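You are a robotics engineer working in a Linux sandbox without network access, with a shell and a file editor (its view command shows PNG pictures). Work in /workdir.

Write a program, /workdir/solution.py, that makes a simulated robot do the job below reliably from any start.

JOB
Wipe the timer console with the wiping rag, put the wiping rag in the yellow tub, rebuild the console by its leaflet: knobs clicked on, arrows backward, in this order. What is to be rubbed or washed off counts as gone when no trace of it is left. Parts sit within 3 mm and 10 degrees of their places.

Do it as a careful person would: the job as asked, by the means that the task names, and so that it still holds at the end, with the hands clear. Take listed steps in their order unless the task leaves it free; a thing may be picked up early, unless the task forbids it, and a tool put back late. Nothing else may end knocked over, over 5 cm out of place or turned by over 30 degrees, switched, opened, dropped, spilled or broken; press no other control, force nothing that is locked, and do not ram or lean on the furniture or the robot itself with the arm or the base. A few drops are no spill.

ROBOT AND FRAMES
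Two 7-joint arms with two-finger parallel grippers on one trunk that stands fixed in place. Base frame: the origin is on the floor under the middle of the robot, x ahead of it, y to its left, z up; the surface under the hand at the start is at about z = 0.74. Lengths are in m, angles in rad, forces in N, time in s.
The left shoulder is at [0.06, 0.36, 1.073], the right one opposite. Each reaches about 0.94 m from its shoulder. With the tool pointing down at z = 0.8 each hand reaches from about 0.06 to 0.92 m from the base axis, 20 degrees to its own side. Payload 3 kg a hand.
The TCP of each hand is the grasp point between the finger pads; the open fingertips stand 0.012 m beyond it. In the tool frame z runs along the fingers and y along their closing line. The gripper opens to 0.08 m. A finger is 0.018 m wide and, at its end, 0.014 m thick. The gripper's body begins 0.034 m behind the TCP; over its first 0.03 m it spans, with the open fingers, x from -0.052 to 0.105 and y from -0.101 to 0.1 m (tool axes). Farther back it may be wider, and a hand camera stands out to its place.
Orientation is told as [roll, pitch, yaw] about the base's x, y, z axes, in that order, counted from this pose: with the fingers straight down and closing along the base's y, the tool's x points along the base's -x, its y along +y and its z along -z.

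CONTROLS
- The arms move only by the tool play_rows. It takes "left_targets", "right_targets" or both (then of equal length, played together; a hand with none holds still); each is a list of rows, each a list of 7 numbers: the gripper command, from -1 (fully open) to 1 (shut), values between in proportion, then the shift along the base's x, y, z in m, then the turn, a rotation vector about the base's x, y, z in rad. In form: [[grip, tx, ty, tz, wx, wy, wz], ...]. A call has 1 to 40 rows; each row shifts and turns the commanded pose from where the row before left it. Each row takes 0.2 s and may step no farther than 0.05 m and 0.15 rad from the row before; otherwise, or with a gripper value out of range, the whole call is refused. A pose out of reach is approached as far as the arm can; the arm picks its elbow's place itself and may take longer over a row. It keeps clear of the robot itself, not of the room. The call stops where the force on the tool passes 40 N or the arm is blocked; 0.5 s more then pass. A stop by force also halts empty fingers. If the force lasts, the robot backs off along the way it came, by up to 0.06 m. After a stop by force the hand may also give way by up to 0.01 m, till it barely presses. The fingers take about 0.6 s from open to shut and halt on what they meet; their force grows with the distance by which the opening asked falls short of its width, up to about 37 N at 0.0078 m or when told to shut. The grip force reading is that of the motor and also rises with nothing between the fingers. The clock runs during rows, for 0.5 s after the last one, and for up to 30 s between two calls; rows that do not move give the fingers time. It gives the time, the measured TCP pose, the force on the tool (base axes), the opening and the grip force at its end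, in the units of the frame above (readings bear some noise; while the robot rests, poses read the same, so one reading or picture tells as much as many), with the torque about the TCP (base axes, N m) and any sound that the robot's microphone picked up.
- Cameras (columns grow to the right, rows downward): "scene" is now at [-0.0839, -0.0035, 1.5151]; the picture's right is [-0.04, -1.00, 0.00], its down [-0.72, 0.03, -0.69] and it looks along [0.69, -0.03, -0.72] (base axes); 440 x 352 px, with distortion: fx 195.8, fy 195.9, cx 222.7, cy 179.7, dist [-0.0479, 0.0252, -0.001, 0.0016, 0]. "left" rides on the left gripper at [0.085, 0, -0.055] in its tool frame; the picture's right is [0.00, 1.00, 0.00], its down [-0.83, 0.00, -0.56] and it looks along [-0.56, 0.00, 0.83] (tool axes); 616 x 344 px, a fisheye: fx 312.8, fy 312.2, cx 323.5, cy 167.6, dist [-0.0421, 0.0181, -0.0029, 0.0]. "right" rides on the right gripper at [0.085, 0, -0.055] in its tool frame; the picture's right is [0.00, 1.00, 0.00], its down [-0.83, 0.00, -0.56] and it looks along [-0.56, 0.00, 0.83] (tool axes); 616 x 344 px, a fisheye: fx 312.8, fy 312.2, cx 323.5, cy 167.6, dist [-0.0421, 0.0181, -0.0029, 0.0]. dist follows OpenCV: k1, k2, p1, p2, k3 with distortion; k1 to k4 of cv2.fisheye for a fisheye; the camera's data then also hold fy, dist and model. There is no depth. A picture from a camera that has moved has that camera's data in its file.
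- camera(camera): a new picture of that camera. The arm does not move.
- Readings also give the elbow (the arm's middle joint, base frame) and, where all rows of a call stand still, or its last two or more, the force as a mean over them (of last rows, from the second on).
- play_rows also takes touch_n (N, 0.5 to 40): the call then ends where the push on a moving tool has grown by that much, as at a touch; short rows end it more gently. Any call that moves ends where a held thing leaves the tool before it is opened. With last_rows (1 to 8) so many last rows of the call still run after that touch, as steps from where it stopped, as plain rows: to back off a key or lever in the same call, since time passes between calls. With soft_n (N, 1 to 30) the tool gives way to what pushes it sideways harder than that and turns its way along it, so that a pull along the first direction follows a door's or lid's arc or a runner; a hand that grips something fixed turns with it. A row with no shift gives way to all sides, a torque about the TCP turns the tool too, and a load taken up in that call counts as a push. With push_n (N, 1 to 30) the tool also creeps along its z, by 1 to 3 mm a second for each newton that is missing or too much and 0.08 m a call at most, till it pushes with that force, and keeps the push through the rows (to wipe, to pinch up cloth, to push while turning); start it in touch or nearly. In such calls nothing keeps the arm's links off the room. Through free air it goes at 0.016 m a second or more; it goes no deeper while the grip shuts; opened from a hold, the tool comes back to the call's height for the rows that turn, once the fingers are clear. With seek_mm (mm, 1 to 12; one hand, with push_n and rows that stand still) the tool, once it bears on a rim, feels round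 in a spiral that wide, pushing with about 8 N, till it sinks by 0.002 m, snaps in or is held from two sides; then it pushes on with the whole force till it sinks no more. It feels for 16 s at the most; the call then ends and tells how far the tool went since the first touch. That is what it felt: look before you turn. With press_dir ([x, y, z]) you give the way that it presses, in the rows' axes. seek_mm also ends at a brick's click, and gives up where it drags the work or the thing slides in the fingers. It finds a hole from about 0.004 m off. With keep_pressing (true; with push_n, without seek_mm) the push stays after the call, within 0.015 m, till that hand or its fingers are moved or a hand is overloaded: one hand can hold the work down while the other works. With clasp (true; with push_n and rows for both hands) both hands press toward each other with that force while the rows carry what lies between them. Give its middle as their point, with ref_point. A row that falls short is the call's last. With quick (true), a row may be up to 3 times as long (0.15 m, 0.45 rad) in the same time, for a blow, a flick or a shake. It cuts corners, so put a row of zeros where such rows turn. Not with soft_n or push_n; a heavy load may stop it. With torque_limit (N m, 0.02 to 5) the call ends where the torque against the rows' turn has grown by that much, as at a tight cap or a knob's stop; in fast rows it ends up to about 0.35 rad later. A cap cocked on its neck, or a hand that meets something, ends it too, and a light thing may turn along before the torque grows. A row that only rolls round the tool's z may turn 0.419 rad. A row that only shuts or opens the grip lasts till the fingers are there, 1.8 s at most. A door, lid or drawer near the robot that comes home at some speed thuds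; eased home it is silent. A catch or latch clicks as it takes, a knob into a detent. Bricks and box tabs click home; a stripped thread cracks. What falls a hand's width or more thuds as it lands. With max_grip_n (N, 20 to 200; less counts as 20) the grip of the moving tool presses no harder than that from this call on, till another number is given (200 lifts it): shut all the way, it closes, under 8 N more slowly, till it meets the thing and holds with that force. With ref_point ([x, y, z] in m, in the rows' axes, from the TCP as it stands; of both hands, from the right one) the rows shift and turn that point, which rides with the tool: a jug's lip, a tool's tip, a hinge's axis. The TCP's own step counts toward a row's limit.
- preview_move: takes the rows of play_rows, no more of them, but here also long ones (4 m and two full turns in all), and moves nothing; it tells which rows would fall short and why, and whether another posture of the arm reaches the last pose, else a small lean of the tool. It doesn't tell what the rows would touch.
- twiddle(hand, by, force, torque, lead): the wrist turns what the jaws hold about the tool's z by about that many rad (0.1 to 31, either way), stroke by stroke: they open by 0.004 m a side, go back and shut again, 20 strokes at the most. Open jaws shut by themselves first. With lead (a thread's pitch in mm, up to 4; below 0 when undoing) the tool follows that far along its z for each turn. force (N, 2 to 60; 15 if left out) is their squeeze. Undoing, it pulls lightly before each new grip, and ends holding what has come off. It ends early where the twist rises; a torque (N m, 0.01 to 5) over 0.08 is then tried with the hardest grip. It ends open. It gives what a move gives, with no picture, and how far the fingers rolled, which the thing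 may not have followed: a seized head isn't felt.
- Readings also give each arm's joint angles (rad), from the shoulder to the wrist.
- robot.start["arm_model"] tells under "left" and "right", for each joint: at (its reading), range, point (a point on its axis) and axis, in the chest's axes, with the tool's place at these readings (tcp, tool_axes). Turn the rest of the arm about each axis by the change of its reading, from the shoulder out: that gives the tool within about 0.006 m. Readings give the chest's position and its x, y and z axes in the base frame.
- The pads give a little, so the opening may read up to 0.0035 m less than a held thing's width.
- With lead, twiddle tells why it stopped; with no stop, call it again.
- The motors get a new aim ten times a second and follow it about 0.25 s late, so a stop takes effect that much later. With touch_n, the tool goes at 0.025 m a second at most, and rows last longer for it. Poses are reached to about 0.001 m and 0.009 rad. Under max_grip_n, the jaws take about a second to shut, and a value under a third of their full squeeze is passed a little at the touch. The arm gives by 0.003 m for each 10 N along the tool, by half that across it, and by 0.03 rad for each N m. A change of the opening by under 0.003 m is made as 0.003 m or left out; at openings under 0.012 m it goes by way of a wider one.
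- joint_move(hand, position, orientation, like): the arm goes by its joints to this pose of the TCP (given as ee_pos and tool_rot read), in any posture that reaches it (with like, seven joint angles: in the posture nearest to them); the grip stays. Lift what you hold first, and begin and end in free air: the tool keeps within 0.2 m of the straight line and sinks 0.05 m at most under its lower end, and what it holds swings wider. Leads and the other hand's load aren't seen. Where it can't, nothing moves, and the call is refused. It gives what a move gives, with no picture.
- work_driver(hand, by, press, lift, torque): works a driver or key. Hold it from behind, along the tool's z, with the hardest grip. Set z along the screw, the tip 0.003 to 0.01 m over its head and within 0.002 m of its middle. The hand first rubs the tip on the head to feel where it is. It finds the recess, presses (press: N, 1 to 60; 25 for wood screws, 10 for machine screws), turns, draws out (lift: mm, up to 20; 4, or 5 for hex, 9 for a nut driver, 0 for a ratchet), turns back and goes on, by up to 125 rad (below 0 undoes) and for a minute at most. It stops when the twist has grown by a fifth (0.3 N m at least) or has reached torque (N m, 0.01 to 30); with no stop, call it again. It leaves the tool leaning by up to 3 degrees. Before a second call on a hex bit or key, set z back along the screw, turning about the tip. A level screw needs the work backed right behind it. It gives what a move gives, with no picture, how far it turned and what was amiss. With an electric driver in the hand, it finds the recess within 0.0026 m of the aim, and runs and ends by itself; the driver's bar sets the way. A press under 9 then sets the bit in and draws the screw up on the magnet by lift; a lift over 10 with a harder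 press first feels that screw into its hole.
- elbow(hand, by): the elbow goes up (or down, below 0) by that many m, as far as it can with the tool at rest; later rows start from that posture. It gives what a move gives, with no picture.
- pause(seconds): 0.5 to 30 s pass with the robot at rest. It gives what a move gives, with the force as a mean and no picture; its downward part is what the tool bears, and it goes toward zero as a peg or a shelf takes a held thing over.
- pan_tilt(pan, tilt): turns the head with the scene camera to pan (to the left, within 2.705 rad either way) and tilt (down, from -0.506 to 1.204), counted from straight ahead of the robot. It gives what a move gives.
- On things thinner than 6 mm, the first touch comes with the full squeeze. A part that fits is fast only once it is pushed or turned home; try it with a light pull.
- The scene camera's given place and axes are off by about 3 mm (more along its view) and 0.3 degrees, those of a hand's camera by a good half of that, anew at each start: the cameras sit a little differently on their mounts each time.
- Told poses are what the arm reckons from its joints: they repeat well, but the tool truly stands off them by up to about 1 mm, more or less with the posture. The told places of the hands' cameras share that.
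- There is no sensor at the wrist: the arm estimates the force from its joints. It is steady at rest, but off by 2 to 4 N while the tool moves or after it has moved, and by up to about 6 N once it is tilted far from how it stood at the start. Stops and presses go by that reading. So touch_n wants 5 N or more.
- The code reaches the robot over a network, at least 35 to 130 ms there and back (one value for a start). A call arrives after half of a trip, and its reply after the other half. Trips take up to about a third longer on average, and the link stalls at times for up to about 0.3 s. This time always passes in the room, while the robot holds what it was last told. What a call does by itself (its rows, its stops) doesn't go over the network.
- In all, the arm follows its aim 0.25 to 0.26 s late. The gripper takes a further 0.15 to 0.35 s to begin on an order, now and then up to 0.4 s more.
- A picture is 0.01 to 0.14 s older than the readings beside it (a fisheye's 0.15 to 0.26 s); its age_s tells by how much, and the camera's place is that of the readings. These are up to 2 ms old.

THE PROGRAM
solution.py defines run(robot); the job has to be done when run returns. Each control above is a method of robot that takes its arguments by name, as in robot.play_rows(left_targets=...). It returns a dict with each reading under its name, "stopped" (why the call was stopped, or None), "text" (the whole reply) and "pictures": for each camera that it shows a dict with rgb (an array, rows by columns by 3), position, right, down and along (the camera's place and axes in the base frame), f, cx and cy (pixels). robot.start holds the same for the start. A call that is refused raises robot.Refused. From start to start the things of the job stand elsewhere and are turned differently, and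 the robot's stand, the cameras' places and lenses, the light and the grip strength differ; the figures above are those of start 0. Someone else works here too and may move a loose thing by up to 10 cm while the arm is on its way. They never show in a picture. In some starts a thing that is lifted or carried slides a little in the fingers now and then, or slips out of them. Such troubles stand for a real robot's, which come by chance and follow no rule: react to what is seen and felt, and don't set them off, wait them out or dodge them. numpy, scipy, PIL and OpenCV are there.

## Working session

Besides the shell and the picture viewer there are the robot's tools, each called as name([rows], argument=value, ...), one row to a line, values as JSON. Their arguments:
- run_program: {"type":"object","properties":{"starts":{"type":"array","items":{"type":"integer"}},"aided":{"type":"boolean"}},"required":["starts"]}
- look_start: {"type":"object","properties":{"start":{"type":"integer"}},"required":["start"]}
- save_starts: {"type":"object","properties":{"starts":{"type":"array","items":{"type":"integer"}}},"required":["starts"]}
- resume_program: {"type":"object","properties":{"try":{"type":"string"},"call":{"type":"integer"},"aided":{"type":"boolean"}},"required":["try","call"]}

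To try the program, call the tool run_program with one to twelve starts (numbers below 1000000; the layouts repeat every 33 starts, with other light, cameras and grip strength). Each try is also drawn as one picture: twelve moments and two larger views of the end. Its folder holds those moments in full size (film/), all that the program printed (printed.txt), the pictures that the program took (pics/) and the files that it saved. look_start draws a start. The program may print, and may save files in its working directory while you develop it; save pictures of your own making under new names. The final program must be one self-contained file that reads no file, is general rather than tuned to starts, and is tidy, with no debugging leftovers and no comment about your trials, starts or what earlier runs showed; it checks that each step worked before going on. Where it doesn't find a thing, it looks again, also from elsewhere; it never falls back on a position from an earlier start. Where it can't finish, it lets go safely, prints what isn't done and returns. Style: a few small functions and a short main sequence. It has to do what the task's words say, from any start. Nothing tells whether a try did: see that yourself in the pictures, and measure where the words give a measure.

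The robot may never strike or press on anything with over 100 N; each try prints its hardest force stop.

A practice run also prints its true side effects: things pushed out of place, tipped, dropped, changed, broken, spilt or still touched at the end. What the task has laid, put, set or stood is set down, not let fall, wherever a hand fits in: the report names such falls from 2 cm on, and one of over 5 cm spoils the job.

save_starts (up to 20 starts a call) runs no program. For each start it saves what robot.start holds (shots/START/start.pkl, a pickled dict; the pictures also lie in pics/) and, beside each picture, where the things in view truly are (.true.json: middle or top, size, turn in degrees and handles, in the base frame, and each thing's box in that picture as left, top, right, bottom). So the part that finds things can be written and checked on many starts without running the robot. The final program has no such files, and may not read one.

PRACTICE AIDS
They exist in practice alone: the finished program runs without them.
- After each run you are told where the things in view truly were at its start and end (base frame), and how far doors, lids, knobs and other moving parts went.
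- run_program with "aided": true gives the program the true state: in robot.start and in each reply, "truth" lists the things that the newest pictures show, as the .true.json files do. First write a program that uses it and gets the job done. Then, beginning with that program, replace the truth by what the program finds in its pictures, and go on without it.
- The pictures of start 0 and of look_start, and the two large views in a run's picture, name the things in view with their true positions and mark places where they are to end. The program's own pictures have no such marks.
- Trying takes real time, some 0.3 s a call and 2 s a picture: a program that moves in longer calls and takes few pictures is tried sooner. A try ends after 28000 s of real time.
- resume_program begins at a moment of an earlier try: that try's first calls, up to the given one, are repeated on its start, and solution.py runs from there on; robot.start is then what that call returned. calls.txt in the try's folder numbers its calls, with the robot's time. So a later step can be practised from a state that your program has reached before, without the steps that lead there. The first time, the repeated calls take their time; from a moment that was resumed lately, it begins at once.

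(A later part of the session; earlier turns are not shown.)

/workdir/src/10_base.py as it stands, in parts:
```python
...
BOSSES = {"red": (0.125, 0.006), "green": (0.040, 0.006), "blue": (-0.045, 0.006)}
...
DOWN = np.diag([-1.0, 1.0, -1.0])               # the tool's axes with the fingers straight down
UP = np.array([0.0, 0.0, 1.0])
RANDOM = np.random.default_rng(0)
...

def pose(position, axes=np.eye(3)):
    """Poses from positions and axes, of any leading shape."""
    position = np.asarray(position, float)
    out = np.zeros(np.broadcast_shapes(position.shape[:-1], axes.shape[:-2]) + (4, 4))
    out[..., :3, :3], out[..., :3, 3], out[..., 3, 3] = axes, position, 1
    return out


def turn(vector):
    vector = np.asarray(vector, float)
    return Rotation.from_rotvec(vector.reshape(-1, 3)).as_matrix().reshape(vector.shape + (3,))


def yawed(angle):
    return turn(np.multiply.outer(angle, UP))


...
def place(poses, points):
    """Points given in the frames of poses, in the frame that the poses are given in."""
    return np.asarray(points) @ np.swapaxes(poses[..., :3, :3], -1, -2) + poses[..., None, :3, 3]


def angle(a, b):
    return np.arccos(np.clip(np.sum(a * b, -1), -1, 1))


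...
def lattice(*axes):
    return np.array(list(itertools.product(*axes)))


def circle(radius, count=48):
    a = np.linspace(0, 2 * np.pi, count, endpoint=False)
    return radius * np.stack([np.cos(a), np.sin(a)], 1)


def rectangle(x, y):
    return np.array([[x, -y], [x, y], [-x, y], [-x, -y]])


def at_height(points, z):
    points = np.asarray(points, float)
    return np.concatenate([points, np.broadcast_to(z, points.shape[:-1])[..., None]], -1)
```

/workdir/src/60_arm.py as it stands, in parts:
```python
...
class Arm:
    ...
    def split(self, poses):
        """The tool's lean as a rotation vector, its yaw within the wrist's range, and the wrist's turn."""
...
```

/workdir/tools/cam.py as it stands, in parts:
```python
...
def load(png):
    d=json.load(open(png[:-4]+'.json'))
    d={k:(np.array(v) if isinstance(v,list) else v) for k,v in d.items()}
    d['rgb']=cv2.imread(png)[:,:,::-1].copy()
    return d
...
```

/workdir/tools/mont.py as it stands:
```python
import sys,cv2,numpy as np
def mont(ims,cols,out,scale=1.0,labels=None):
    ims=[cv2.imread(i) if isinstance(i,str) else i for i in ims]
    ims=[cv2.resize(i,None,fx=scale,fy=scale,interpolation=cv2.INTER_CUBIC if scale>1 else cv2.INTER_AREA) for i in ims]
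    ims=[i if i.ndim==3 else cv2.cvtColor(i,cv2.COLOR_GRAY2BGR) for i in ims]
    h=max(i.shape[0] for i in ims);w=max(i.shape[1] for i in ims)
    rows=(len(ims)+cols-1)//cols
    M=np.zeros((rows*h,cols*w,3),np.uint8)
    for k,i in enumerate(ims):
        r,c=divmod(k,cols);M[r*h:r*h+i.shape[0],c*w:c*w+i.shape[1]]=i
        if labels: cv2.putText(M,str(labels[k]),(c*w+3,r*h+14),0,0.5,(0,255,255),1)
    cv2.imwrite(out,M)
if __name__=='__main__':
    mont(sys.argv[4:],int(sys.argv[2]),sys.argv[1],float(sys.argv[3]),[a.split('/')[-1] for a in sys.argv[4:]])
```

View /workdir/v/p.png

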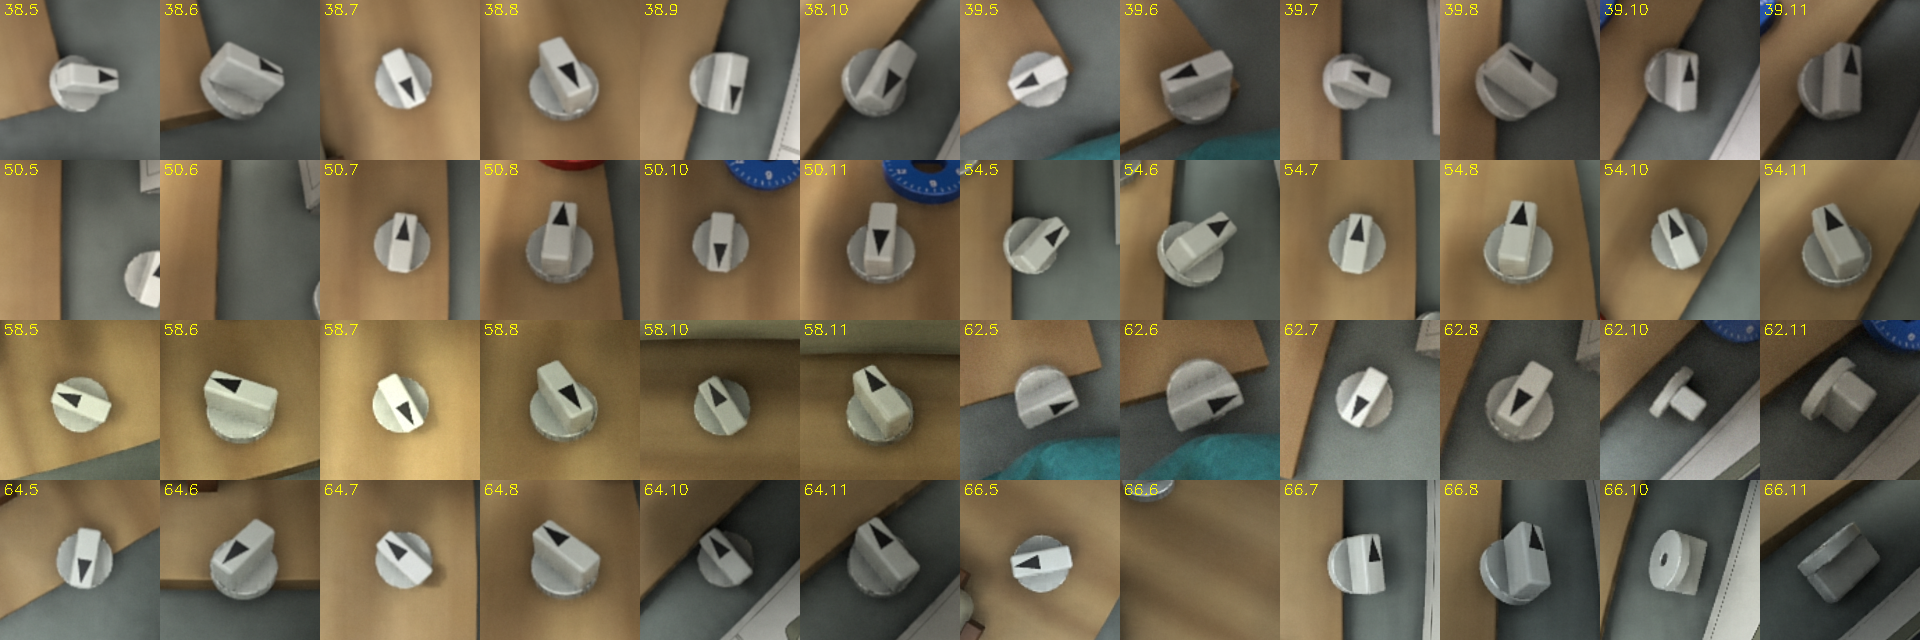

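View /workdir/v/q.png

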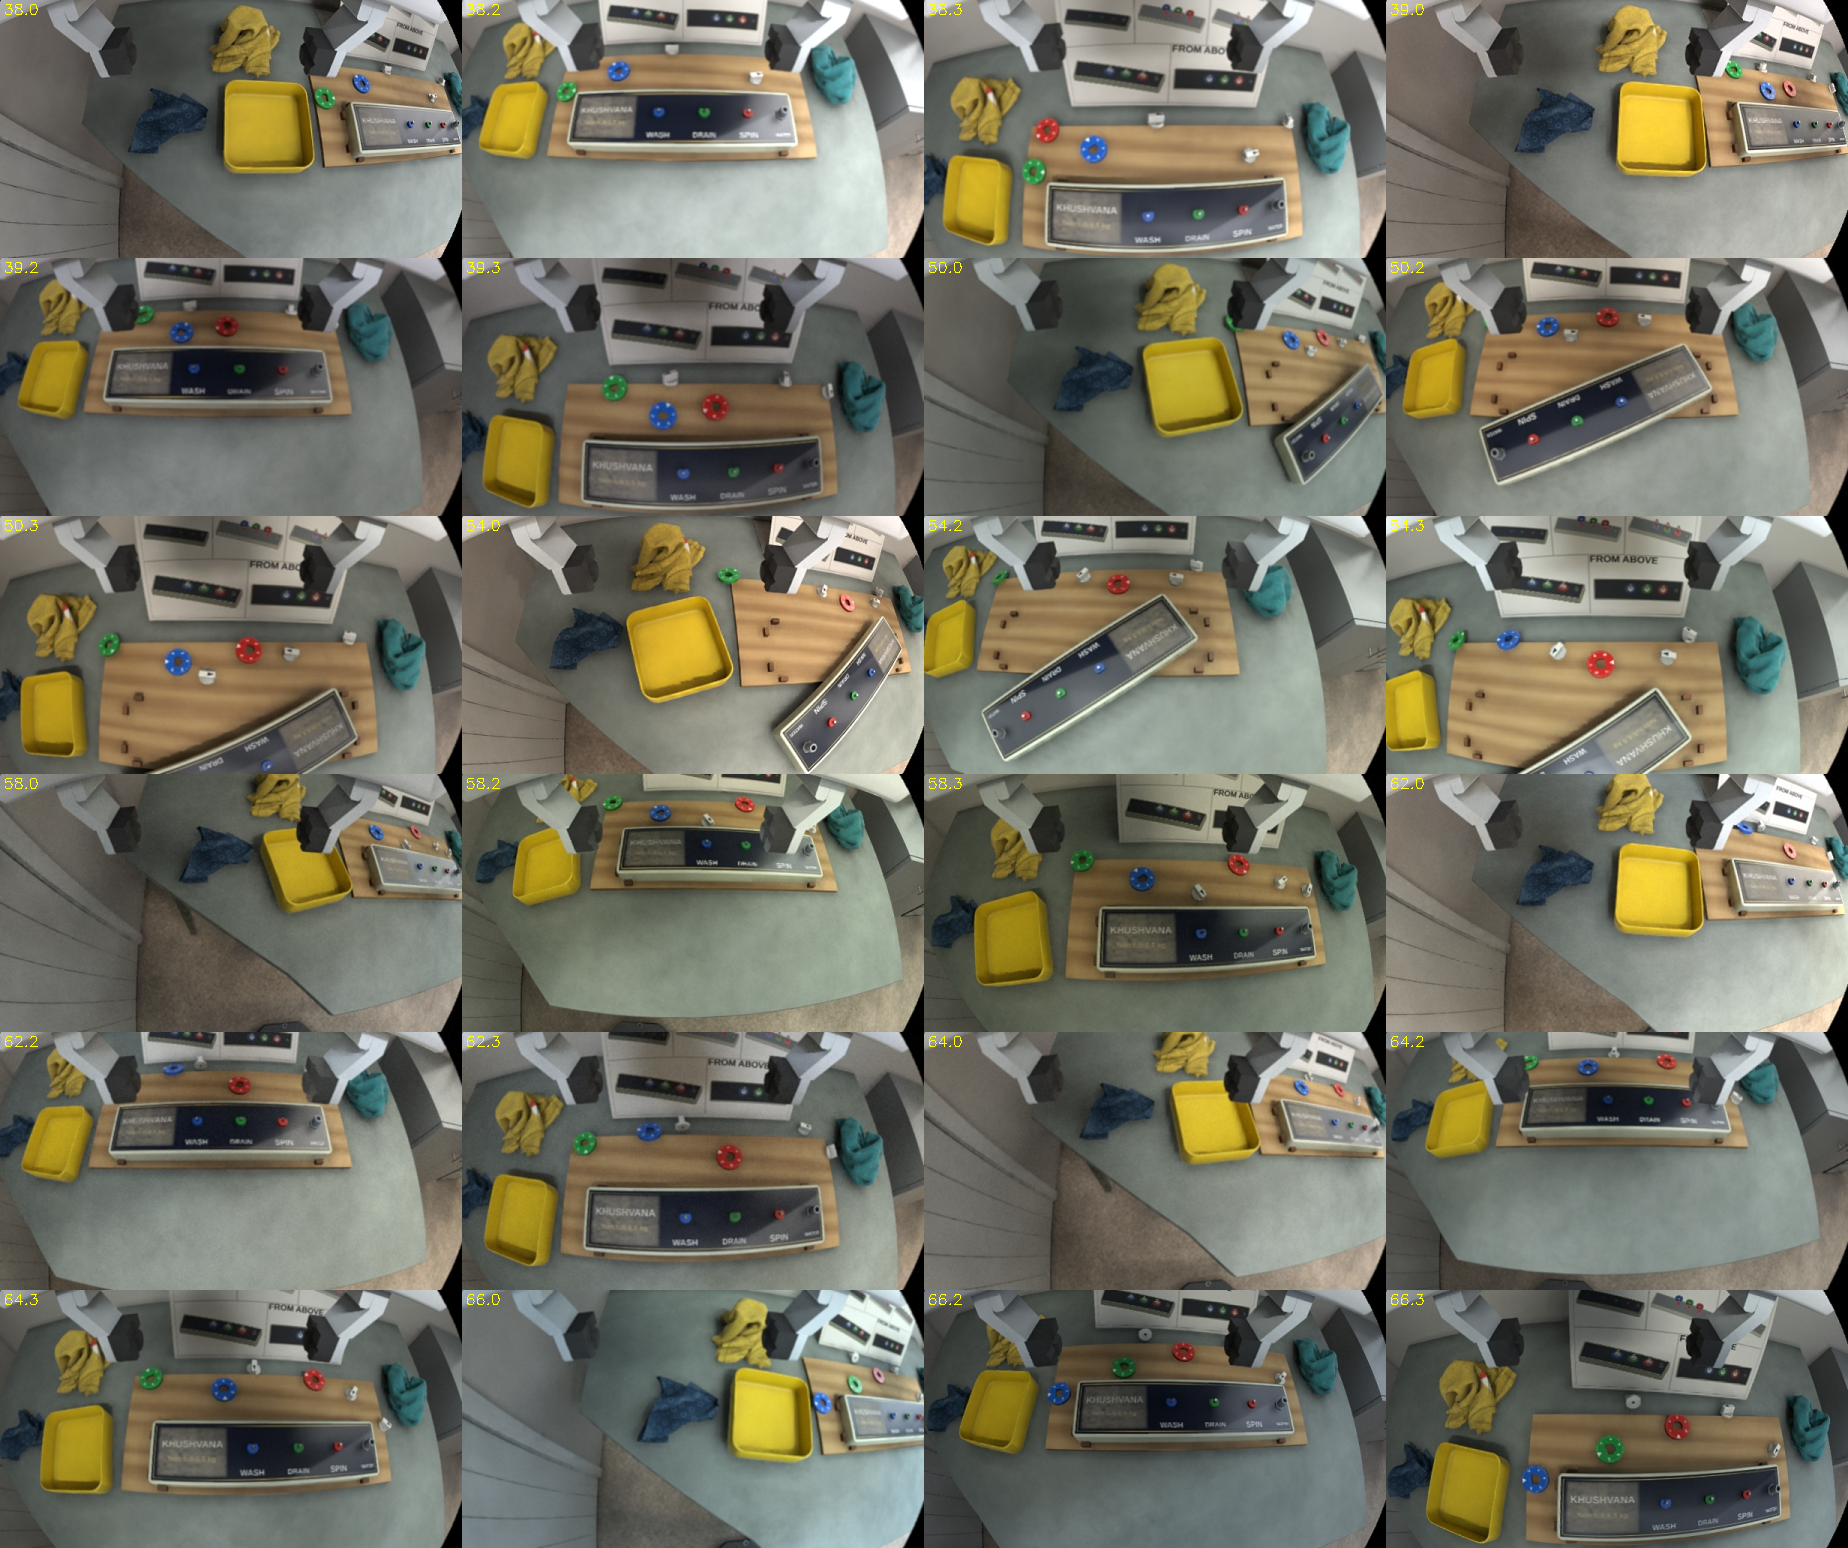

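```bash
cd /workdir; cat > src/20_view.py <<'E'
# ---------------------------------------------------------------- pictures

def blur(image, sigma):
    return cv2.GaussianBlur(image, (0, 0), sigma)


def sample(image, pixels):
    """The image's values at pixels (column, row) of any leading shape."""
    flat = np.asarray(pixels, np.float32).reshape(-1, 2)
    padded = np.zeros((len(flat) // 1024 + 1, 1024, 2), np.float32)
    padded.reshape(-1, 2)[:len(flat)] = flat
    values = cv2.remap(image, padded, None, cv2.INTER_LINEAR, borderMode=cv2.BORDER_REPLICATE)
    return values.reshape(-1, *image.shape[2:])[:len(flat)].reshape(pixels.shape[:-1] + image.shape[2:])


def balanced(rgb):
    """The picture with its colour cast taken out, judged by its bright, nearly grey pixels."""
    image = rgb.astype(np.float32) / 255
    for tolerance in (0.3, 0.15):
        top, bottom = image.max(2), image.min(2)
        grey = (bottom > (1 - tolerance) * top) & (top > 0.2) & (rgb.max(2) < 250)
        if grey.any():
            cast = np.median(image[grey] / image[grey].mean(1, keepdims=True), 0)
            image = image / cast
    return image


class View:
    """A picture of a hand's fisheye camera, with the tool's pose and opening at that moment."""

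    def __init__(self, picture, tool, opening):
        self.eye, self.tool = np.array(picture["position"], float), tool
        self.axes = Rotation.from_matrix(np.stack([picture[k] for k in ("right", "down", "along")], 1)).as_matrix()
        self.focal = np.float32([picture["f"], picture["fy"]])
        self.centre = np.float32([picture["cx"], picture["cy"]])
        self.lens = np.float32(picture["dist"])
        self.image = balanced(picture["rgb"])
        r, g, b = np.moveaxis(self.image, 2, 0)
        top, bottom = self.image.max(2), self.image.min(2)
        level = blur(top, 12) + 0.05
        self.layers = {"red": (r - g) / level, "green": (g - r) / level, "blue": (b - r) / level,
                       "yellow": (2 * g - r - b) / level, "light": (r + g) / 2 / level,
                       "white": (1.5 * bottom - 0.5 * top) / level}
        self.free = np.pad(np.ones(np.subtract(top.shape, 6), np.float32), 3)
        self.fingers = np.zeros_like(self.free)
        for side in (-1, 1):
            joints = [(0.013, 0, 0.015), (-0.008, 0, 0.018), (-0.03, 0.012, 0.03), (-0.045, 0.012, 0.06)]
            for ends in zip(joints, joints[1:]):
                box = [(x, side * (opening / 2 + y), z) for z, *ys in ends for y in ys for x in (-0.011, 0.011)]
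                cv2.fillConvexPoly(self.fingers, cv2.convexHull(np.int32(self.project(place(tool, box)))), 1)

    def pixels(self, local):
        x, y, z = np.moveaxis(np.asarray(local, np.float32), -1, 0)
        radius = np.sqrt(x * x + y * y) + np.float32(1e-9)
        theta = np.arctan2(radius, z)
        square, k = theta * theta, self.lens
        scale = theta / radius * (1 + square * (k[0] + square * (k[1] + square * (k[2] + square * k[3]))))
        return np.stack([x * scale * self.focal[0] + self.centre[0], y * scale * self.focal[1] + self.centre[1]], -1)

    def project(self, points):
        return self.pixels((points - self.eye) @ self.axes)

    def shows(self, points):
        """1 for points that are within the picture and not behind a finger."""
        ahead = (points - self.eye) @ self.axes[:, 2] > 0.4 * np.linalg.norm(points - self.eye, axis=-1)
        return ahead * sample(self.free * (1 - self.fingers), self.project(points))


E
cat > src/30_shapes.py <<'E'
# ---------------------------------------------------------------- shapes, and fitting them to pictures

def outline(corners, frame, layer, step=0.0025, weight=1.0):
    """Samples along a flat outline, rows of point, inward direction, normal and weight.

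    The inner side of an anticlockwise outline is the one that is stronger in the layer.
    """
    corners = np.asarray(corners, float)
    sides = np.roll(corners, -1, 0) - corners
    ends = np.cumsum(np.linalg.norm(sides, axis=1))
    count = round(ends[-1] / step)
    along = (np.arange(count) + 0.5) * ends[-1] / count
    side = np.searchsorted(ends, along)
    tangent = sides[side] / np.linalg.norm(sides[side], axis=1, keepdims=True)
    points = corners[side] + sides[side] - tangent * (ends[side] - along)[:, None]
    inward = at_height(tangent[:, ::-1] * [-1, 1], 0) @ frame[:3, :3].T
    return layer, np.c_[place(frame, at_height(points, 0)), inward, np.tile([*frame[:3, 2], weight], (count, 1))]


def wall(radius, low, high, layer, count):
    """Samples along both edges of a cylinder's wall."""
    out = at_height(circle(1, count), 0)
    return layer, np.concatenate([np.c_[radius * out + z * UP, np.tile(way * UP, (count, 1)), out, np.ones(count)]
                                  for z, way in ((low, 1), (high, -1))])


def level(z, flipped=False):
    return pose([0, 0, z], DOWN if flipped else np.eye(3))


class Shape:
    """A thing's edges as a camera sees them; solid tells which points are inside it."""

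    def __init__(self, outlines, solid=None, body=None):
        self.layers = np.concatenate([[layer] * len(rows) for layer, rows in outlines])
        rows = np.concatenate([rows for _, rows in outlines])
        self.points, self.inward, self.normals, self.weights = rows[:, :3], rows[:, 3:6], rows[:, 6:9], rows[:, 9]
        self.solid, self.body = solid, self.points if body is None else body

    def visible(self, view, poses):
        sight = np.einsum("kji,kj->ki", poses[:, :3, :3], view.eye - poses[:, :3, 3])[:, None] - self.points
        sight /= np.linalg.norm(sight, axis=-1, keepdims=True)
        weight = self.weights * np.clip(np.sum(sight * self.normals, -1) / 0.3, 0, 1)
        if self.solid:
            start = self.points + 0.0006 * self.inward + 0.0005 * self.normals
            for distance in (0.001, 0.003, 0.006, 0.009, 0.013, 0.018):
                weight *= ~self.solid(*np.moveaxis(start + distance * sight, -1, 0))
        return weight * view.shows(place(poses, self.points))

    def match(self, view, poses, trials, spread):
        """How well the picture steps across the edges, for the trials that belong to each of the poses."""
        weight = self.visible(view, poses)
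        reach = spread / view.focal[0] * np.linalg.norm(place(poses[0], self.points) - view.eye, axis=1, keepdims=True)
        local = (np.linalg.inv(pose(view.eye, view.axes)) @ trials).astype(np.float32)
        total = 0
        for layer in set(self.layers):
            use = (self.layers == layer) & weight.any(0)
            image = blur(view.layers[layer], 0.5 * spread)
            inner, outer = (sample(image, view.pixels(place(local, np.float32(self.points + way * reach * self.inward)[use])))
                            for way in (1, -1))
            step = np.maximum(inner - outer, 0)
            total = total + np.einsum("ktn,kn->kt", step / (step + 0.2) - 0.12, weight[:, use])
        return total / self.weights.sum()


def fit(shape, view, poses, shift, twist, penalty=None, stages=((3, 12, 5), (2, 4, 7), (1.2, 1, 12))):
    """The best of the poses after a local search, and how good it is.

    shift and twist are the search's first spreads along and about the base's axes. Each stage
    gives the pixels across which an edge is compared, the poses kept and the rounds of search.
    """
    def rate(poses, trials, spread):
        return shape.match(view, poses, trials, spread) - (penalty(trials) if penalty else 0)

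    def moved(poses, steps):
        return pose(poses[..., :3, 3] + steps[..., :3], turn(steps[..., 3:]) @ poses[..., :3, :3])

    poses = np.reshape(poses, (-1, 4, 4))
    first = np.diag(np.r_[np.broadcast_to(shift, 3), np.broadcast_to(twist, 3)] ** 2 + 1e-14)
    cover = np.tile(first, (len(poses), 1, 1))
    for spread, keep, rounds in stages:
        best = np.argsort(-rate(poses, poses[:, None], spread)[:, 0])[:keep]
        poses, cover = poses[best], cover[best] + 0.01 * first
        for _ in range(rounds):
            steps = RANDOM.normal(size=(len(poses), 120, 6)) @ np.swapaxes(np.linalg.cholesky(cover), 1, 2)
            order = np.argsort(-rate(poses, moved(poses[:, None], steps), spread))[:, :15]
            elite = np.take_along_axis(steps, order[..., None], 1)
            cover = 0.4 * cover + 0.6 * np.swapaxes(elite, 1, 2) @ elite / 15
            poses = moved(poses, elite.mean(1))
    scores = rate(poses, poses[:, None], spread)[:, 0]
    return poses[scores.argmax()], scores.max()


def d_shape(radius, flat):
    return np.minimum(circle(radius), [1, flat])


def dial_shape(colour):
    """A ring of 54 by 9 mm round its middle, with a flat in the hole and a white mark, both at the back."""
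    faces = [outline(edge, level(z, z < 0), colour, 0.004) for z in (0.0045, -0.0045)
             for edge in (circle(0.027), d_shape(0.0105, 0.0075)[::-1])]
    mark = outline([(0, 0.018), (-0.0047, 0.0255), (0.0047, 0.0255)], level(0.0045), colour, 0.002, 2)
    return Shape([*faces, mark, wall(0.027, -0.0045, 0.0045, colour, 36)],
                 lambda x, y, z: (abs(z) < 0.0045) & (abs(np.hypot(x, y) - 0.019) < 0.008),
                 np.concatenate([at_height(circle(0.027, 16), z) for z in (-0.0045, 0.0045)]))


def knob_shape():
    """A disc of 32 by 6 mm with a hole below and a fin of 12 by 29 mm above, which bears the arrow."""
    half, long, foot, top = 0.006, 0.0145, -0.005, 0.011
    edges = [outline(circle(0.016), level(foot), "white"), outline(circle(0.016), level(-top, True), "white"),
             outline(circle(0.0035)[::-1], level(-top, True), "white", 0.002), wall(0.016, -top, foot, "white", 32),
             outline(rectangle(half, long), level(top), "white"),
             outline([(0.0037, 0), (-0.0037, 0), (0, 0.013)], level(top), "white", 0.002, 1.5)]
    for quarter, (out, wide) in enumerate([(long, half), (half, long)] * 2):
        frame = pose([0, 0, 0], yawed(quarter * np.pi / 2)) @ pose([0, -out, (foot + top) / 2], turn([np.pi / 2, 0, 0]))
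        edges.append(outline(rectangle(wide, (top - foot) / 2), frame, "white", 0.003))
    return Shape(edges, lambda x, y, z: (abs(z) < top) & np.where(z < foot, np.hypot(x, y) < 0.016,
                                                                  (abs(x) < half) & (abs(y) < long)),
                 np.concatenate([at_height(circle(0.016, 12), -top), at_height(circle(0.016, 12), foot),
                                 at_height(rectangle(half, long), top)]))


def console_shape():
    """The console's face, with its light rim, its gold line and the three bosses."""
    edges = [outline(rectangle(0.224, 0.054)[::-1], level(0), "light", 0.008),
             outline(rectangle(0.21975, 0.04975), level(0), "light", 0.008),
             outline(rectangle(0.21825, 0.04825)[::-1], level(0), "light", 0.008)]
    edges += [outline(d_shape(0.01, 0.007) + spot, level(0.009), colour, 0.004, 2) for colour, spot in BOSSES.items()]
    return Shape(edges)


SHAPES = {"knob": knob_shape(), "console": console_shape(), **{colour: dial_shape(colour) for colour in BOSSES}}


E
cat > dev/lib.py <<'E'
import sys,glob,pickle,time,types
sys.path.insert(0,'/workdir/tools')
from mont import mont
src=''.join(open(f).read() for f in sorted(glob.glob('/workdir/src/*.py')))
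exec(compile(src,'solution','exec'),globals())
def dataset(pat='012_*'):
    for d in sorted(glob.glob('/workdir/runs/'+pat)):
        D=pickle.load(open(d+'/views.pkl','rb')); D['name']=d.split('start')[-1]
        for v in D['views']: v['view']=View(v['pic'],v['tool'],v['opening'])
        yield D
def draw(view,shape,P,half=None,zoom=3,centre=None):
    im=cv2.resize(np.uint8(np.clip(view.image[:,:,::-1]*255,0,255)),None,fx=zoom,fy=zoom,interpolation=cv2.INTER_CUBIC)
    for sh,p in (zip(shape,P) if isinstance(shape,list) else [(shape,P)]):
        w=sh.visible(view,p[None])[0]; uv=view.project(place(p,sh.points))
        for q,k in zip(uv,w):
            if k>0.2: cv2.circle(im,(int((q[0]+.5)*zoom),int((q[1]+.5)*zoom)),1,(255,0,255),-1)
    if half:
        c=((view.project(p[:3,3] if centre is None else centre)+.5)*zoom).astype(int); h=half*zoom
        im=np.pad(im,((h,h),(h,h),(0,0))); c=np.clip(c,0,[616*zoom,344*zoom]); im=im[c[1]:c[1]+2*h,c[0]:c[0]+2*h]
    return im[::-1,::-1].copy()
def yaw_of(P): return np.degrees(np.arctan2(P[1,0],P[0,0]))
def tilt_of(P): return np.degrees(angle(P[:3,2],UP))
E
cat > dev/t1.py <<'E'
from lib import *
ims=[];lab=[]
ORI=turn(np.zeros(3))
def seeds(shape,view,c,n=2500):
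    ax=Rotation.random(n,random_state=1).as_matrix()
    up=turn(RANDOM.normal(size=(n//2,3))*[0.35,0.35,0])@yawed(RANDOM.uniform(0,6.283,n//2))
    P=pose(c,np.concatenate([ax,up]))
    off=lattice((-.004,0,.004),(-.004,0,.004),(0,))@view.axes.T
    T=pose(P[:,None,:3,3]+off,P[:,None,:3,:3])
    s=shape.match(view,P,T,4)
    return T[np.arange(len(T)),s.argmax(1)][np.argsort(-s.max(1))[:200]]
for D in dataset():
    for i,v in enumerate(D['views']):
        if v['tag']=='survey' or sys.argv[1] not in v['tag'][0]: continue
        c=np.array(v['tag'][1]); tr=[t for t in v['truth'] if t['name']==v['tag'][0] and np.linalg.norm(np.array(t['centre'])-c)<0.005]
        if not tr: continue
        tr=tr[0]; sh=SHAPES['knob' if 'knob' in tr['name'] else tr['name'].split()[0]]
        t0=time.time(); S=seeds(sh,v['view'],c+RANDOM.normal(size=3)*0.002); t1=time.time()
        P,q=fit(sh,v['view'],S,0.002,0.12)
        print(D['name'],i,'err',np.round((P[:3,3]-c)*1000,1),'yaw %.0f/%.0f tilt %.0f/%.0f q %.3f t %.1f %.1f'%(yaw_of(P),tr['yaw'],tilt_of(P),tr['tilt'],q,t1-t0,time.time()-t1))
        ims.append(draw(v['view'],sh,P,55 if 'knob' in tr['name'] else 70,2)); lab.append(f"{D['name']}.{i}")
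mont(ims,9 if sys.argv[1]=='knob' else 6,'/workdir/v/p.png',1,lab)
E
cd dev; python3 t1.py knob
```

```text
38 5 err [ 1.5  0.2 -0.5] yaw -102/-103 tilt 41/36 q 0.123 t 2.8 0.2
38 6 err [1.8 0.3 0.7] yaw -102/-103 tilt 36/36 q 0.089 t 2.6 0.2
38 7 err [2.4 0.1 0.6] yaw -170/-170 tilt 1/0 q 0.146 t 3.1 0.2
38 8 err [ 1.8  0.6 -0.1] yaw -169/-170 tilt 2/0 q 0.137 t 2.7 0.3
38 9 err [2.3 0.5 7.6] yaw -171/-173 tilt 28/33 q 0.120 t 3.4 0.2
38 10 err [1.7 0.5 1.5] yaw -172/-173 tilt 33/33 q 0.110 t 3.3 0.3
39 5 err [-0.5  1.1 -1.8] yaw 86/87 tilt 2/0 q 0.133 t 3.0 0.2
39 6 err [-0.3  1.2 -1.6] yaw 84/87 tilt 2/0 q 0.121 t 2.8 0.2
39 7 err [-1.4  1.1 -5.9] yaw 77/77 tilt 40/39 q 0.130 t 2.9 0.2
39 8 err [-1.1  0.9  0.1] yaw 63/77 tilt 31/39 q 0.090 t 2.8 0.2
39 10 err [-1.4  0.2 -0.5] yaw 33/37 tilt 30/33 q 0.131 t 2.4 0.2
39 11 err [-3.   2.6 -5. ] yaw 34/37 tilt 33/33 q 0.107 t 2.3 0.2
50 7 err [ 0.7 -1.   0.2] yaw -8/-8 tilt 2/0 q 0.152 t 3.1 0.2
50 8 err [-0.4  0.7 -1.4] yaw -8/-8 tilt 4/0 q 0.138 t 2.7 0.2
50 10 err [ 0.6 -1.3 -1.7] yaw 175/175 tilt 1/0 q 0.151 t 3.1 0.2
50 11 err [ 0.4  0.8 -2.6] yaw 174/175 tilt 2/0 q 0.161 t 2.9 0.2
54 5 err [-2.  -2.2  2.4] yaw -50/-48 tilt 30/27 q 0.133 t 3.6 0.3
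54 6 err [-1.  -2.8  0.6] yaw -46/-48 tilt 31/27 q 0.133 t 3.4 0.2
54 7 err [-1.  -1.4  1.5] yaw -10/-10 tilt 2/0 q 0.152 t 2.5 0.2
54 8 err [-1.1 -1.5  2.1] yaw -9/-10 tilt 4/0 q 0.138 t 2.6 0.2
54 10 err [-0.4 -1.   2. ] yaw 53/54 tilt 2/0 q 0.161 t 2.6 0.2
54 11 err [-0.3 -2.9  1.4] yaw 51/54 tilt 3/0 q 0.128 t 3.0 0.2
58 5 err [ 0.2 -1.5 -1.1] yaw 52/53 tilt 2/0 q 0.152 t 2.9 0.2
58 6 err [ 1.   0.3 -1.8] yaw 49/53 tilt 3/0 q 0.122 t 2.6 0.2
58 7 err [ 1.1 -0.9 -0.8] yaw -151/-150 tilt 2/0 q 0.143 t 3.1 0.2
58 8 err [ 1.6  1.6 -3.4] yaw -150/-150 tilt 1/0 q 0.146 t 3.3 0.3
58 10 err [ 3.   0.8 -1.1] yaw 121/122 tilt 3/0 q 0.163 t 3.0 0.2
58 11 err [ 1.   0.6 -2.1] yaw 119/122 tilt 2/0 q 0.138 t 2.7 0.2
62 5 err [1.6 0.2 3.2] yaw -82/-76 tilt 34/37 q 0.125 t 3.2 0.3
62 6 err [ 1.6 -0.2  3.5] yaw -79/-76 tilt 37/37 q 0.128 t 3.3 0.2
62 7 err [ 1.8  1.6 -0. ] yaw 165/165 tilt 2/0 q 0.143 t 3.1 0.2
62 8 err [1.8 0.7 0. ] yaw 164/165 tilt 2/0 q 0.144 t 3.4 0.3
62 10 err [-1.2  0.7  8.4] yaw 97/-83 tilt 78/92 q 0.075 t 3.0 0.3
62 11 err [0.2 0.6 1.4] yaw 97/-83 tilt 93/92 q 0.082 t 3.2 0.3
64 5 err [ 2.6 -0.  -0.4] yaw 140/140 tilt 2/0 q 0.145 t 3.3 0.2
64 6 err [ 2.1  2.  -1. ] yaw 138/140 tilt 2/0 q 0.142 t 3.1 0.2
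64 7 err [2.3 1.2 0.8] yaw 45/47 tilt 2/0 q 0.151 t 3.3 0.2
64 8 err [2.6 1.3 0.9] yaw 44/47 tilt 2/0 q 0.128 t 2.7 0.2
64 10 err [ 0.5  3.3 -1.1] yaw 84/84 tilt 3/0 q 0.156 t 2.8 0.2
64 11 err [0.9 2.9 0.5] yaw 82/84 tilt 2/0 q 0.134 t 2.2 0.2
66 5 err [-0.7 -0.7  2.2] yaw 40/41 tilt 1/0 q 0.149 t 3.6 0.3
66 7 err [ 1.2 -1.7  5.3] yaw 6/9 tilt 28/33 q 0.127 t 3.4 0.2
66 8 err [ 1.2  0.3 -1.8] yaw 6/9 tilt 33/33 q 0.114 t 3.0 0.3
66 10 err [ 0.7 -2.2  8.6] yaw 2/-178 tilt 26/122 q 0.072 t 2.7 0.3
66 11 err [-0.  -2.8  1.5] yaw 157/-178 tilt 40/122 q 0.047 t 2.7 0.2
```

View /workdir/v/p.png

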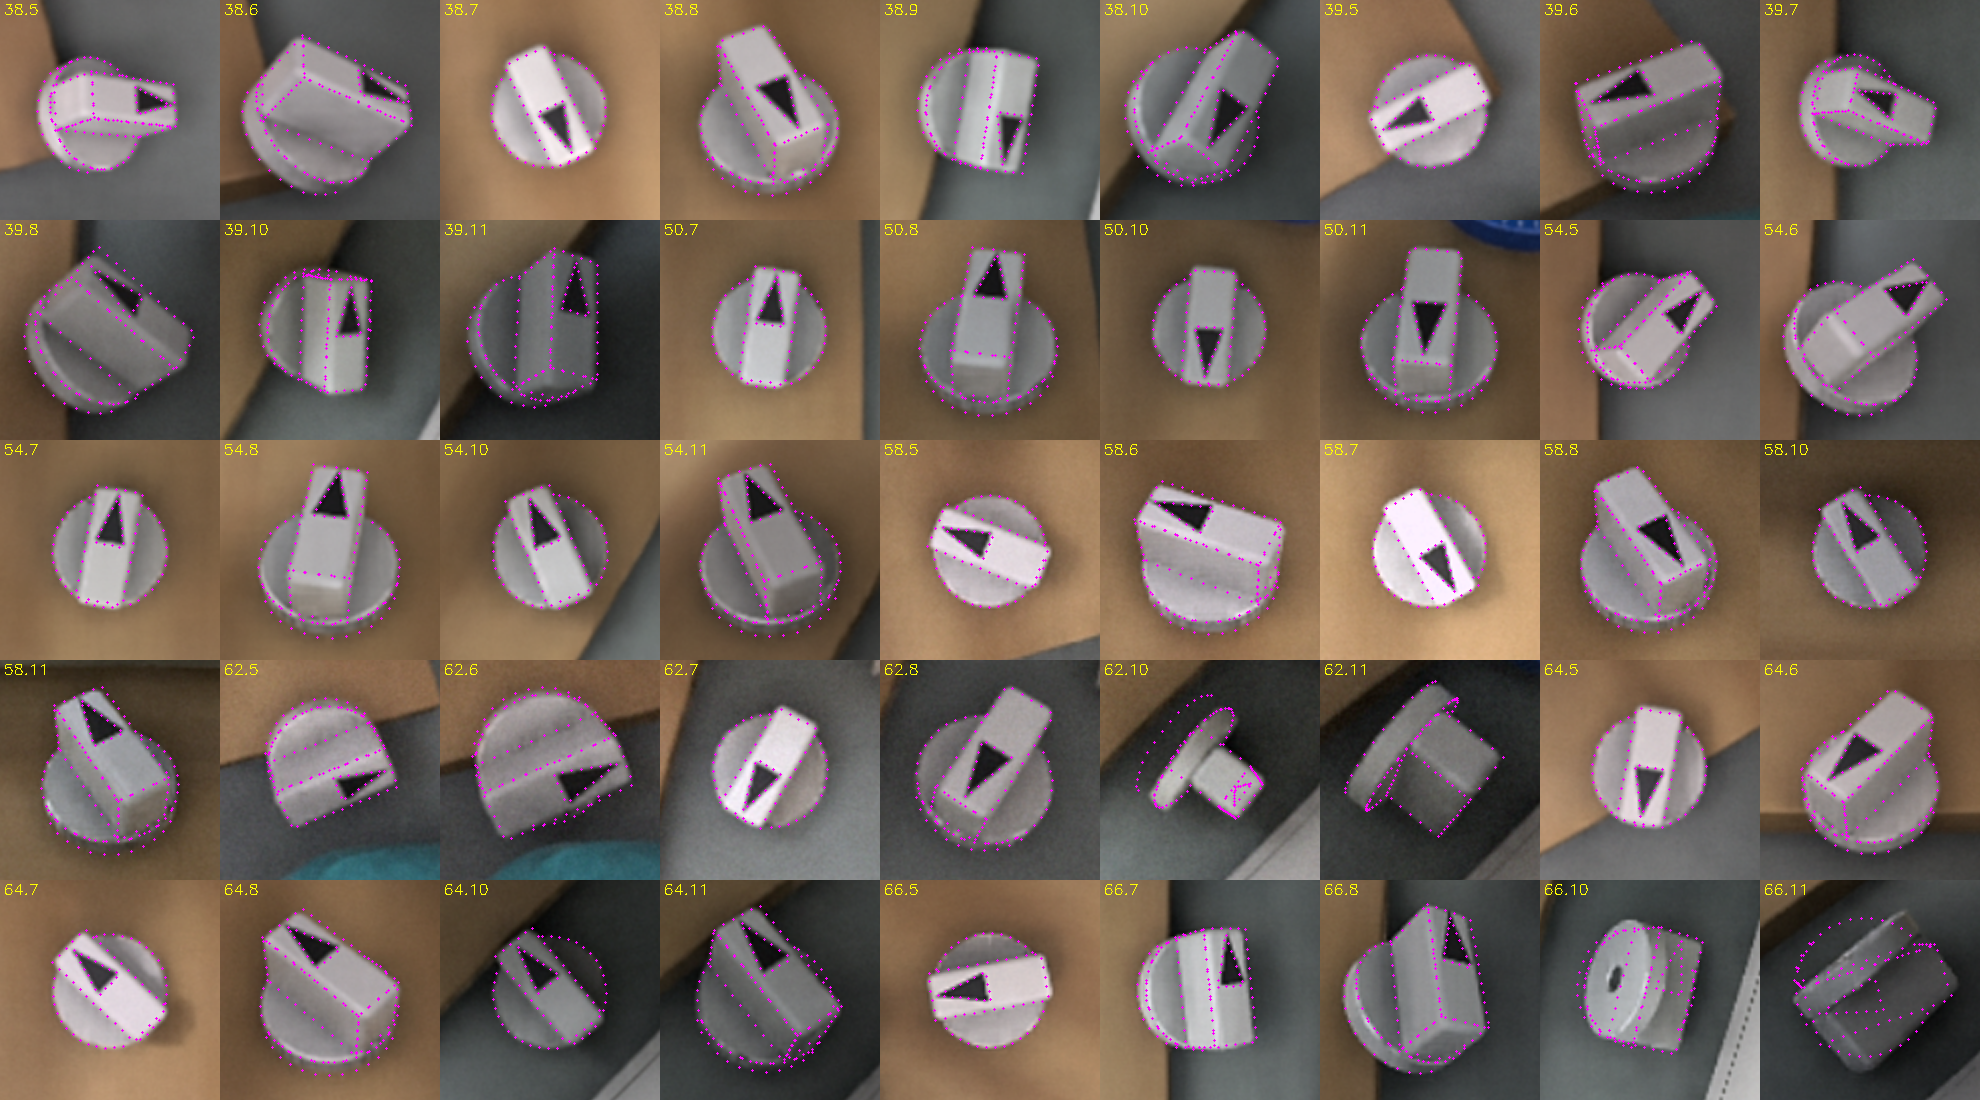

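```bash
cd /workdir/dev; cat > t2.py <<'E'
from lib import *
def knob(R=.016,half=.006,hb=.006,long=.0145,lb=.0145,foot=-.005,top=.011,aw=.0037,a0=0,a1=.013,hole=.0035):
    edges = [outline(circle(R), level(foot), "white",0.0025*R/.016), outline(circle(R), level(-.011, True), "white",0.0025*R/.016),
             outline(circle(hole)[::-1], level(-.011, True), "white", 0.002), wall(R, -.011, foot, "white", 32),
             outline(rectangle(half, long), level(top), "white"),
             outline([(aw, a0), (-aw, a0), (0, a1)], level(top), "white", 0.002, 1.5)]
    for quarter, (ot,ob,wt,wb) in enumerate([(long,lb,half,hb), (half,hb,long,lb)] * 2):
        sl=np.arctan2(ob-ot,top-foot); h=np.hypot(ob-ot,top-foot)/2
        frame = pose([0, 0, 0], yawed(quarter * np.pi / 2)) @ pose([0, -(ot+ob)/2, (foot + top) / 2], turn([np.pi / 2-sl, 0, 0]))
        edges.append(outline([(wb,-h),(wt,h),(-wt,h),(-wb,-h)], frame, "white", 0.003))
    return Shape(edges, lambda x, y, z: (abs(z) < top) & np.where(z < foot, np.hypot(x, y) < R,(abs(x) < half) & (abs(y) < long)))
cases=[]
for D in dataset():
    for i,v in enumerate(D['views']):
        if v['tag']=='survey' or 'knob' not in v['tag'][0]: continue
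        c=np.array(v['tag'][1]); tr=[t for t in v['truth'] if t['name']==v['tag'][0] and np.linalg.norm(np.array(t['centre'])-c)<0.005]
        if not tr: continue
        tr=tr[0]
        ax=turn([0,np.radians(tr['tilt']),0])@yawed(np.radians(tr['yaw']+np.arange(-20,21,5) if tr['tilt']<80 else np.arange(0,360,5)))
        P0=pose(c,ax)[:,None]+0; off=lattice((-.002,0,.002),(-.002,0,.002),(0,)); P0=pose(c+off[:,None],ax).reshape(-1,4,4)
        pen=lambda T,c=c,t=tr['tilt']: 0.003*((T[...,2,3]-c[2])/0.002)**2+0.003*((angle(T[...,:3,2],UP)-np.radians(t))/0.04)**2
        P,q=fit(SHAPES['knob'],v['view'],P0,0.0015,0.06,pen)
        if tr['tilt']>80: print(D['name'],i,q,P[:3,2].round(2),P[:3,1].round(2))
        cases.append((v['view'],P,pen))
pickle.dump([c[1] for c in cases],open('kp.pkl','wb'))
par=dict(R=.016,half=.006,hb=.006,long=.0145,lb=.0145,foot=-.005,top=.011,aw=.0037,a0=0,a1=.013,hole=.0035)
def total(par):
    sh=knob(**par); return np.mean([sh.match(v,P[None],P[None,None],1.2)[0,0] for v,P,_ in cases])
for it in range(6):
    for k in par:
        ds=np.linspace(-.0008,.0008,9); s=[total({**par,k:par[k]+d}) for d in ds]
        par[k]+=ds[np.argmax(np.convolve(np.pad(s,1,'edge'),[1,2,1],'valid'))]
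    sh=knob(**par)
    cases=[(v,fit(sh,v,P,0.0007,0.03,pen,((1.2,1,10),))[0],pen) for v,P,pen in cases]
    print({k:round(x*1000,1) for k,x in par.items()},total(par))
mont([draw(v,sh,P,50,4) for v,P,_ in [cases[i] for i in (1,5,9,13,23,32,33,42,43,44)]],5,'/workdir/v/p.png',1)
E
python3 t2.py | sed 's/np.float64//g'
```

```text
62 10 0.07622066090652561 [ 0.99  0.11 -0.04] [-0.04  0.01 -1.  ]
62 11 0.08214780242750032 [ 0.99  0.13 -0.04] [ 0.04 -0.01  1.  ]
66 10 0.09616716400732583 [ 0.84  0.04 -0.54] [-0.04  1.    0.02]
66 11 0.07404092482369369 [ 0.86  0.02 -0.52] [ 0.06 -1.    0.05]
{'R': (16.0), 'half': (5.4), 'hb': (5.8), 'long': (14.7), 'lb': (15.3), 'foot': (-5.2), 'top': (11.0), 'aw': (4.1), 'a0': (0.2), 'a1': (13.2), 'hole': (2.7)} 0.13645123342023863
{'R': (16.0), 'half': (5.4), 'hb': (5.6), 'long': (14.5), 'lb': (15.7), 'foot': (-5.4), 'top': (11.0), 'aw': (4.1), 'a0': (0.4), 'a1': (13.4), 'hole': (1.9)} 0.1393303222171704
{'R': (16.0), 'half': (5.4), 'hb': (5.4), 'long': (14.5), 'lb': (15.7), 'foot': (-5.6), 'top': (11.0), 'aw': (4.1), 'a0': (0.4), 'a1': (13.4), 'hole': (1.1)} 0.14126605220000382
{'R': (16.0), 'half': (5.4), 'hb': (5.0), 'long': (14.5), 'lb': (15.7), 'foot': (-5.8), 'top': (11.0), 'aw': (4.1), 'a0': (0.4), 'a1': (13.4), 'hole': (0.3)} 0.14266242806116036
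{'R': (16.0), 'half': (5.4), 'hb': (5.0), 'long': (14.5), 'lb': (15.7), 'foot': (-5.8), 'top': (11.0), 'aw': (4.1), 'a0': (0.4), 'a1': (13.4), 'hole': (0.1)} 0.14321154981249437
{'R': (16.0), 'half': (5.4), 'hb': (5.0), 'long': (14.5), 'lb': (15.7), 'foot': (-5.8), 'top': (11.0), 'aw': (4.1), 'a0': (0.4), 'a1': (13.4), 'hole': (0.1)} 0.14310554094975625
```

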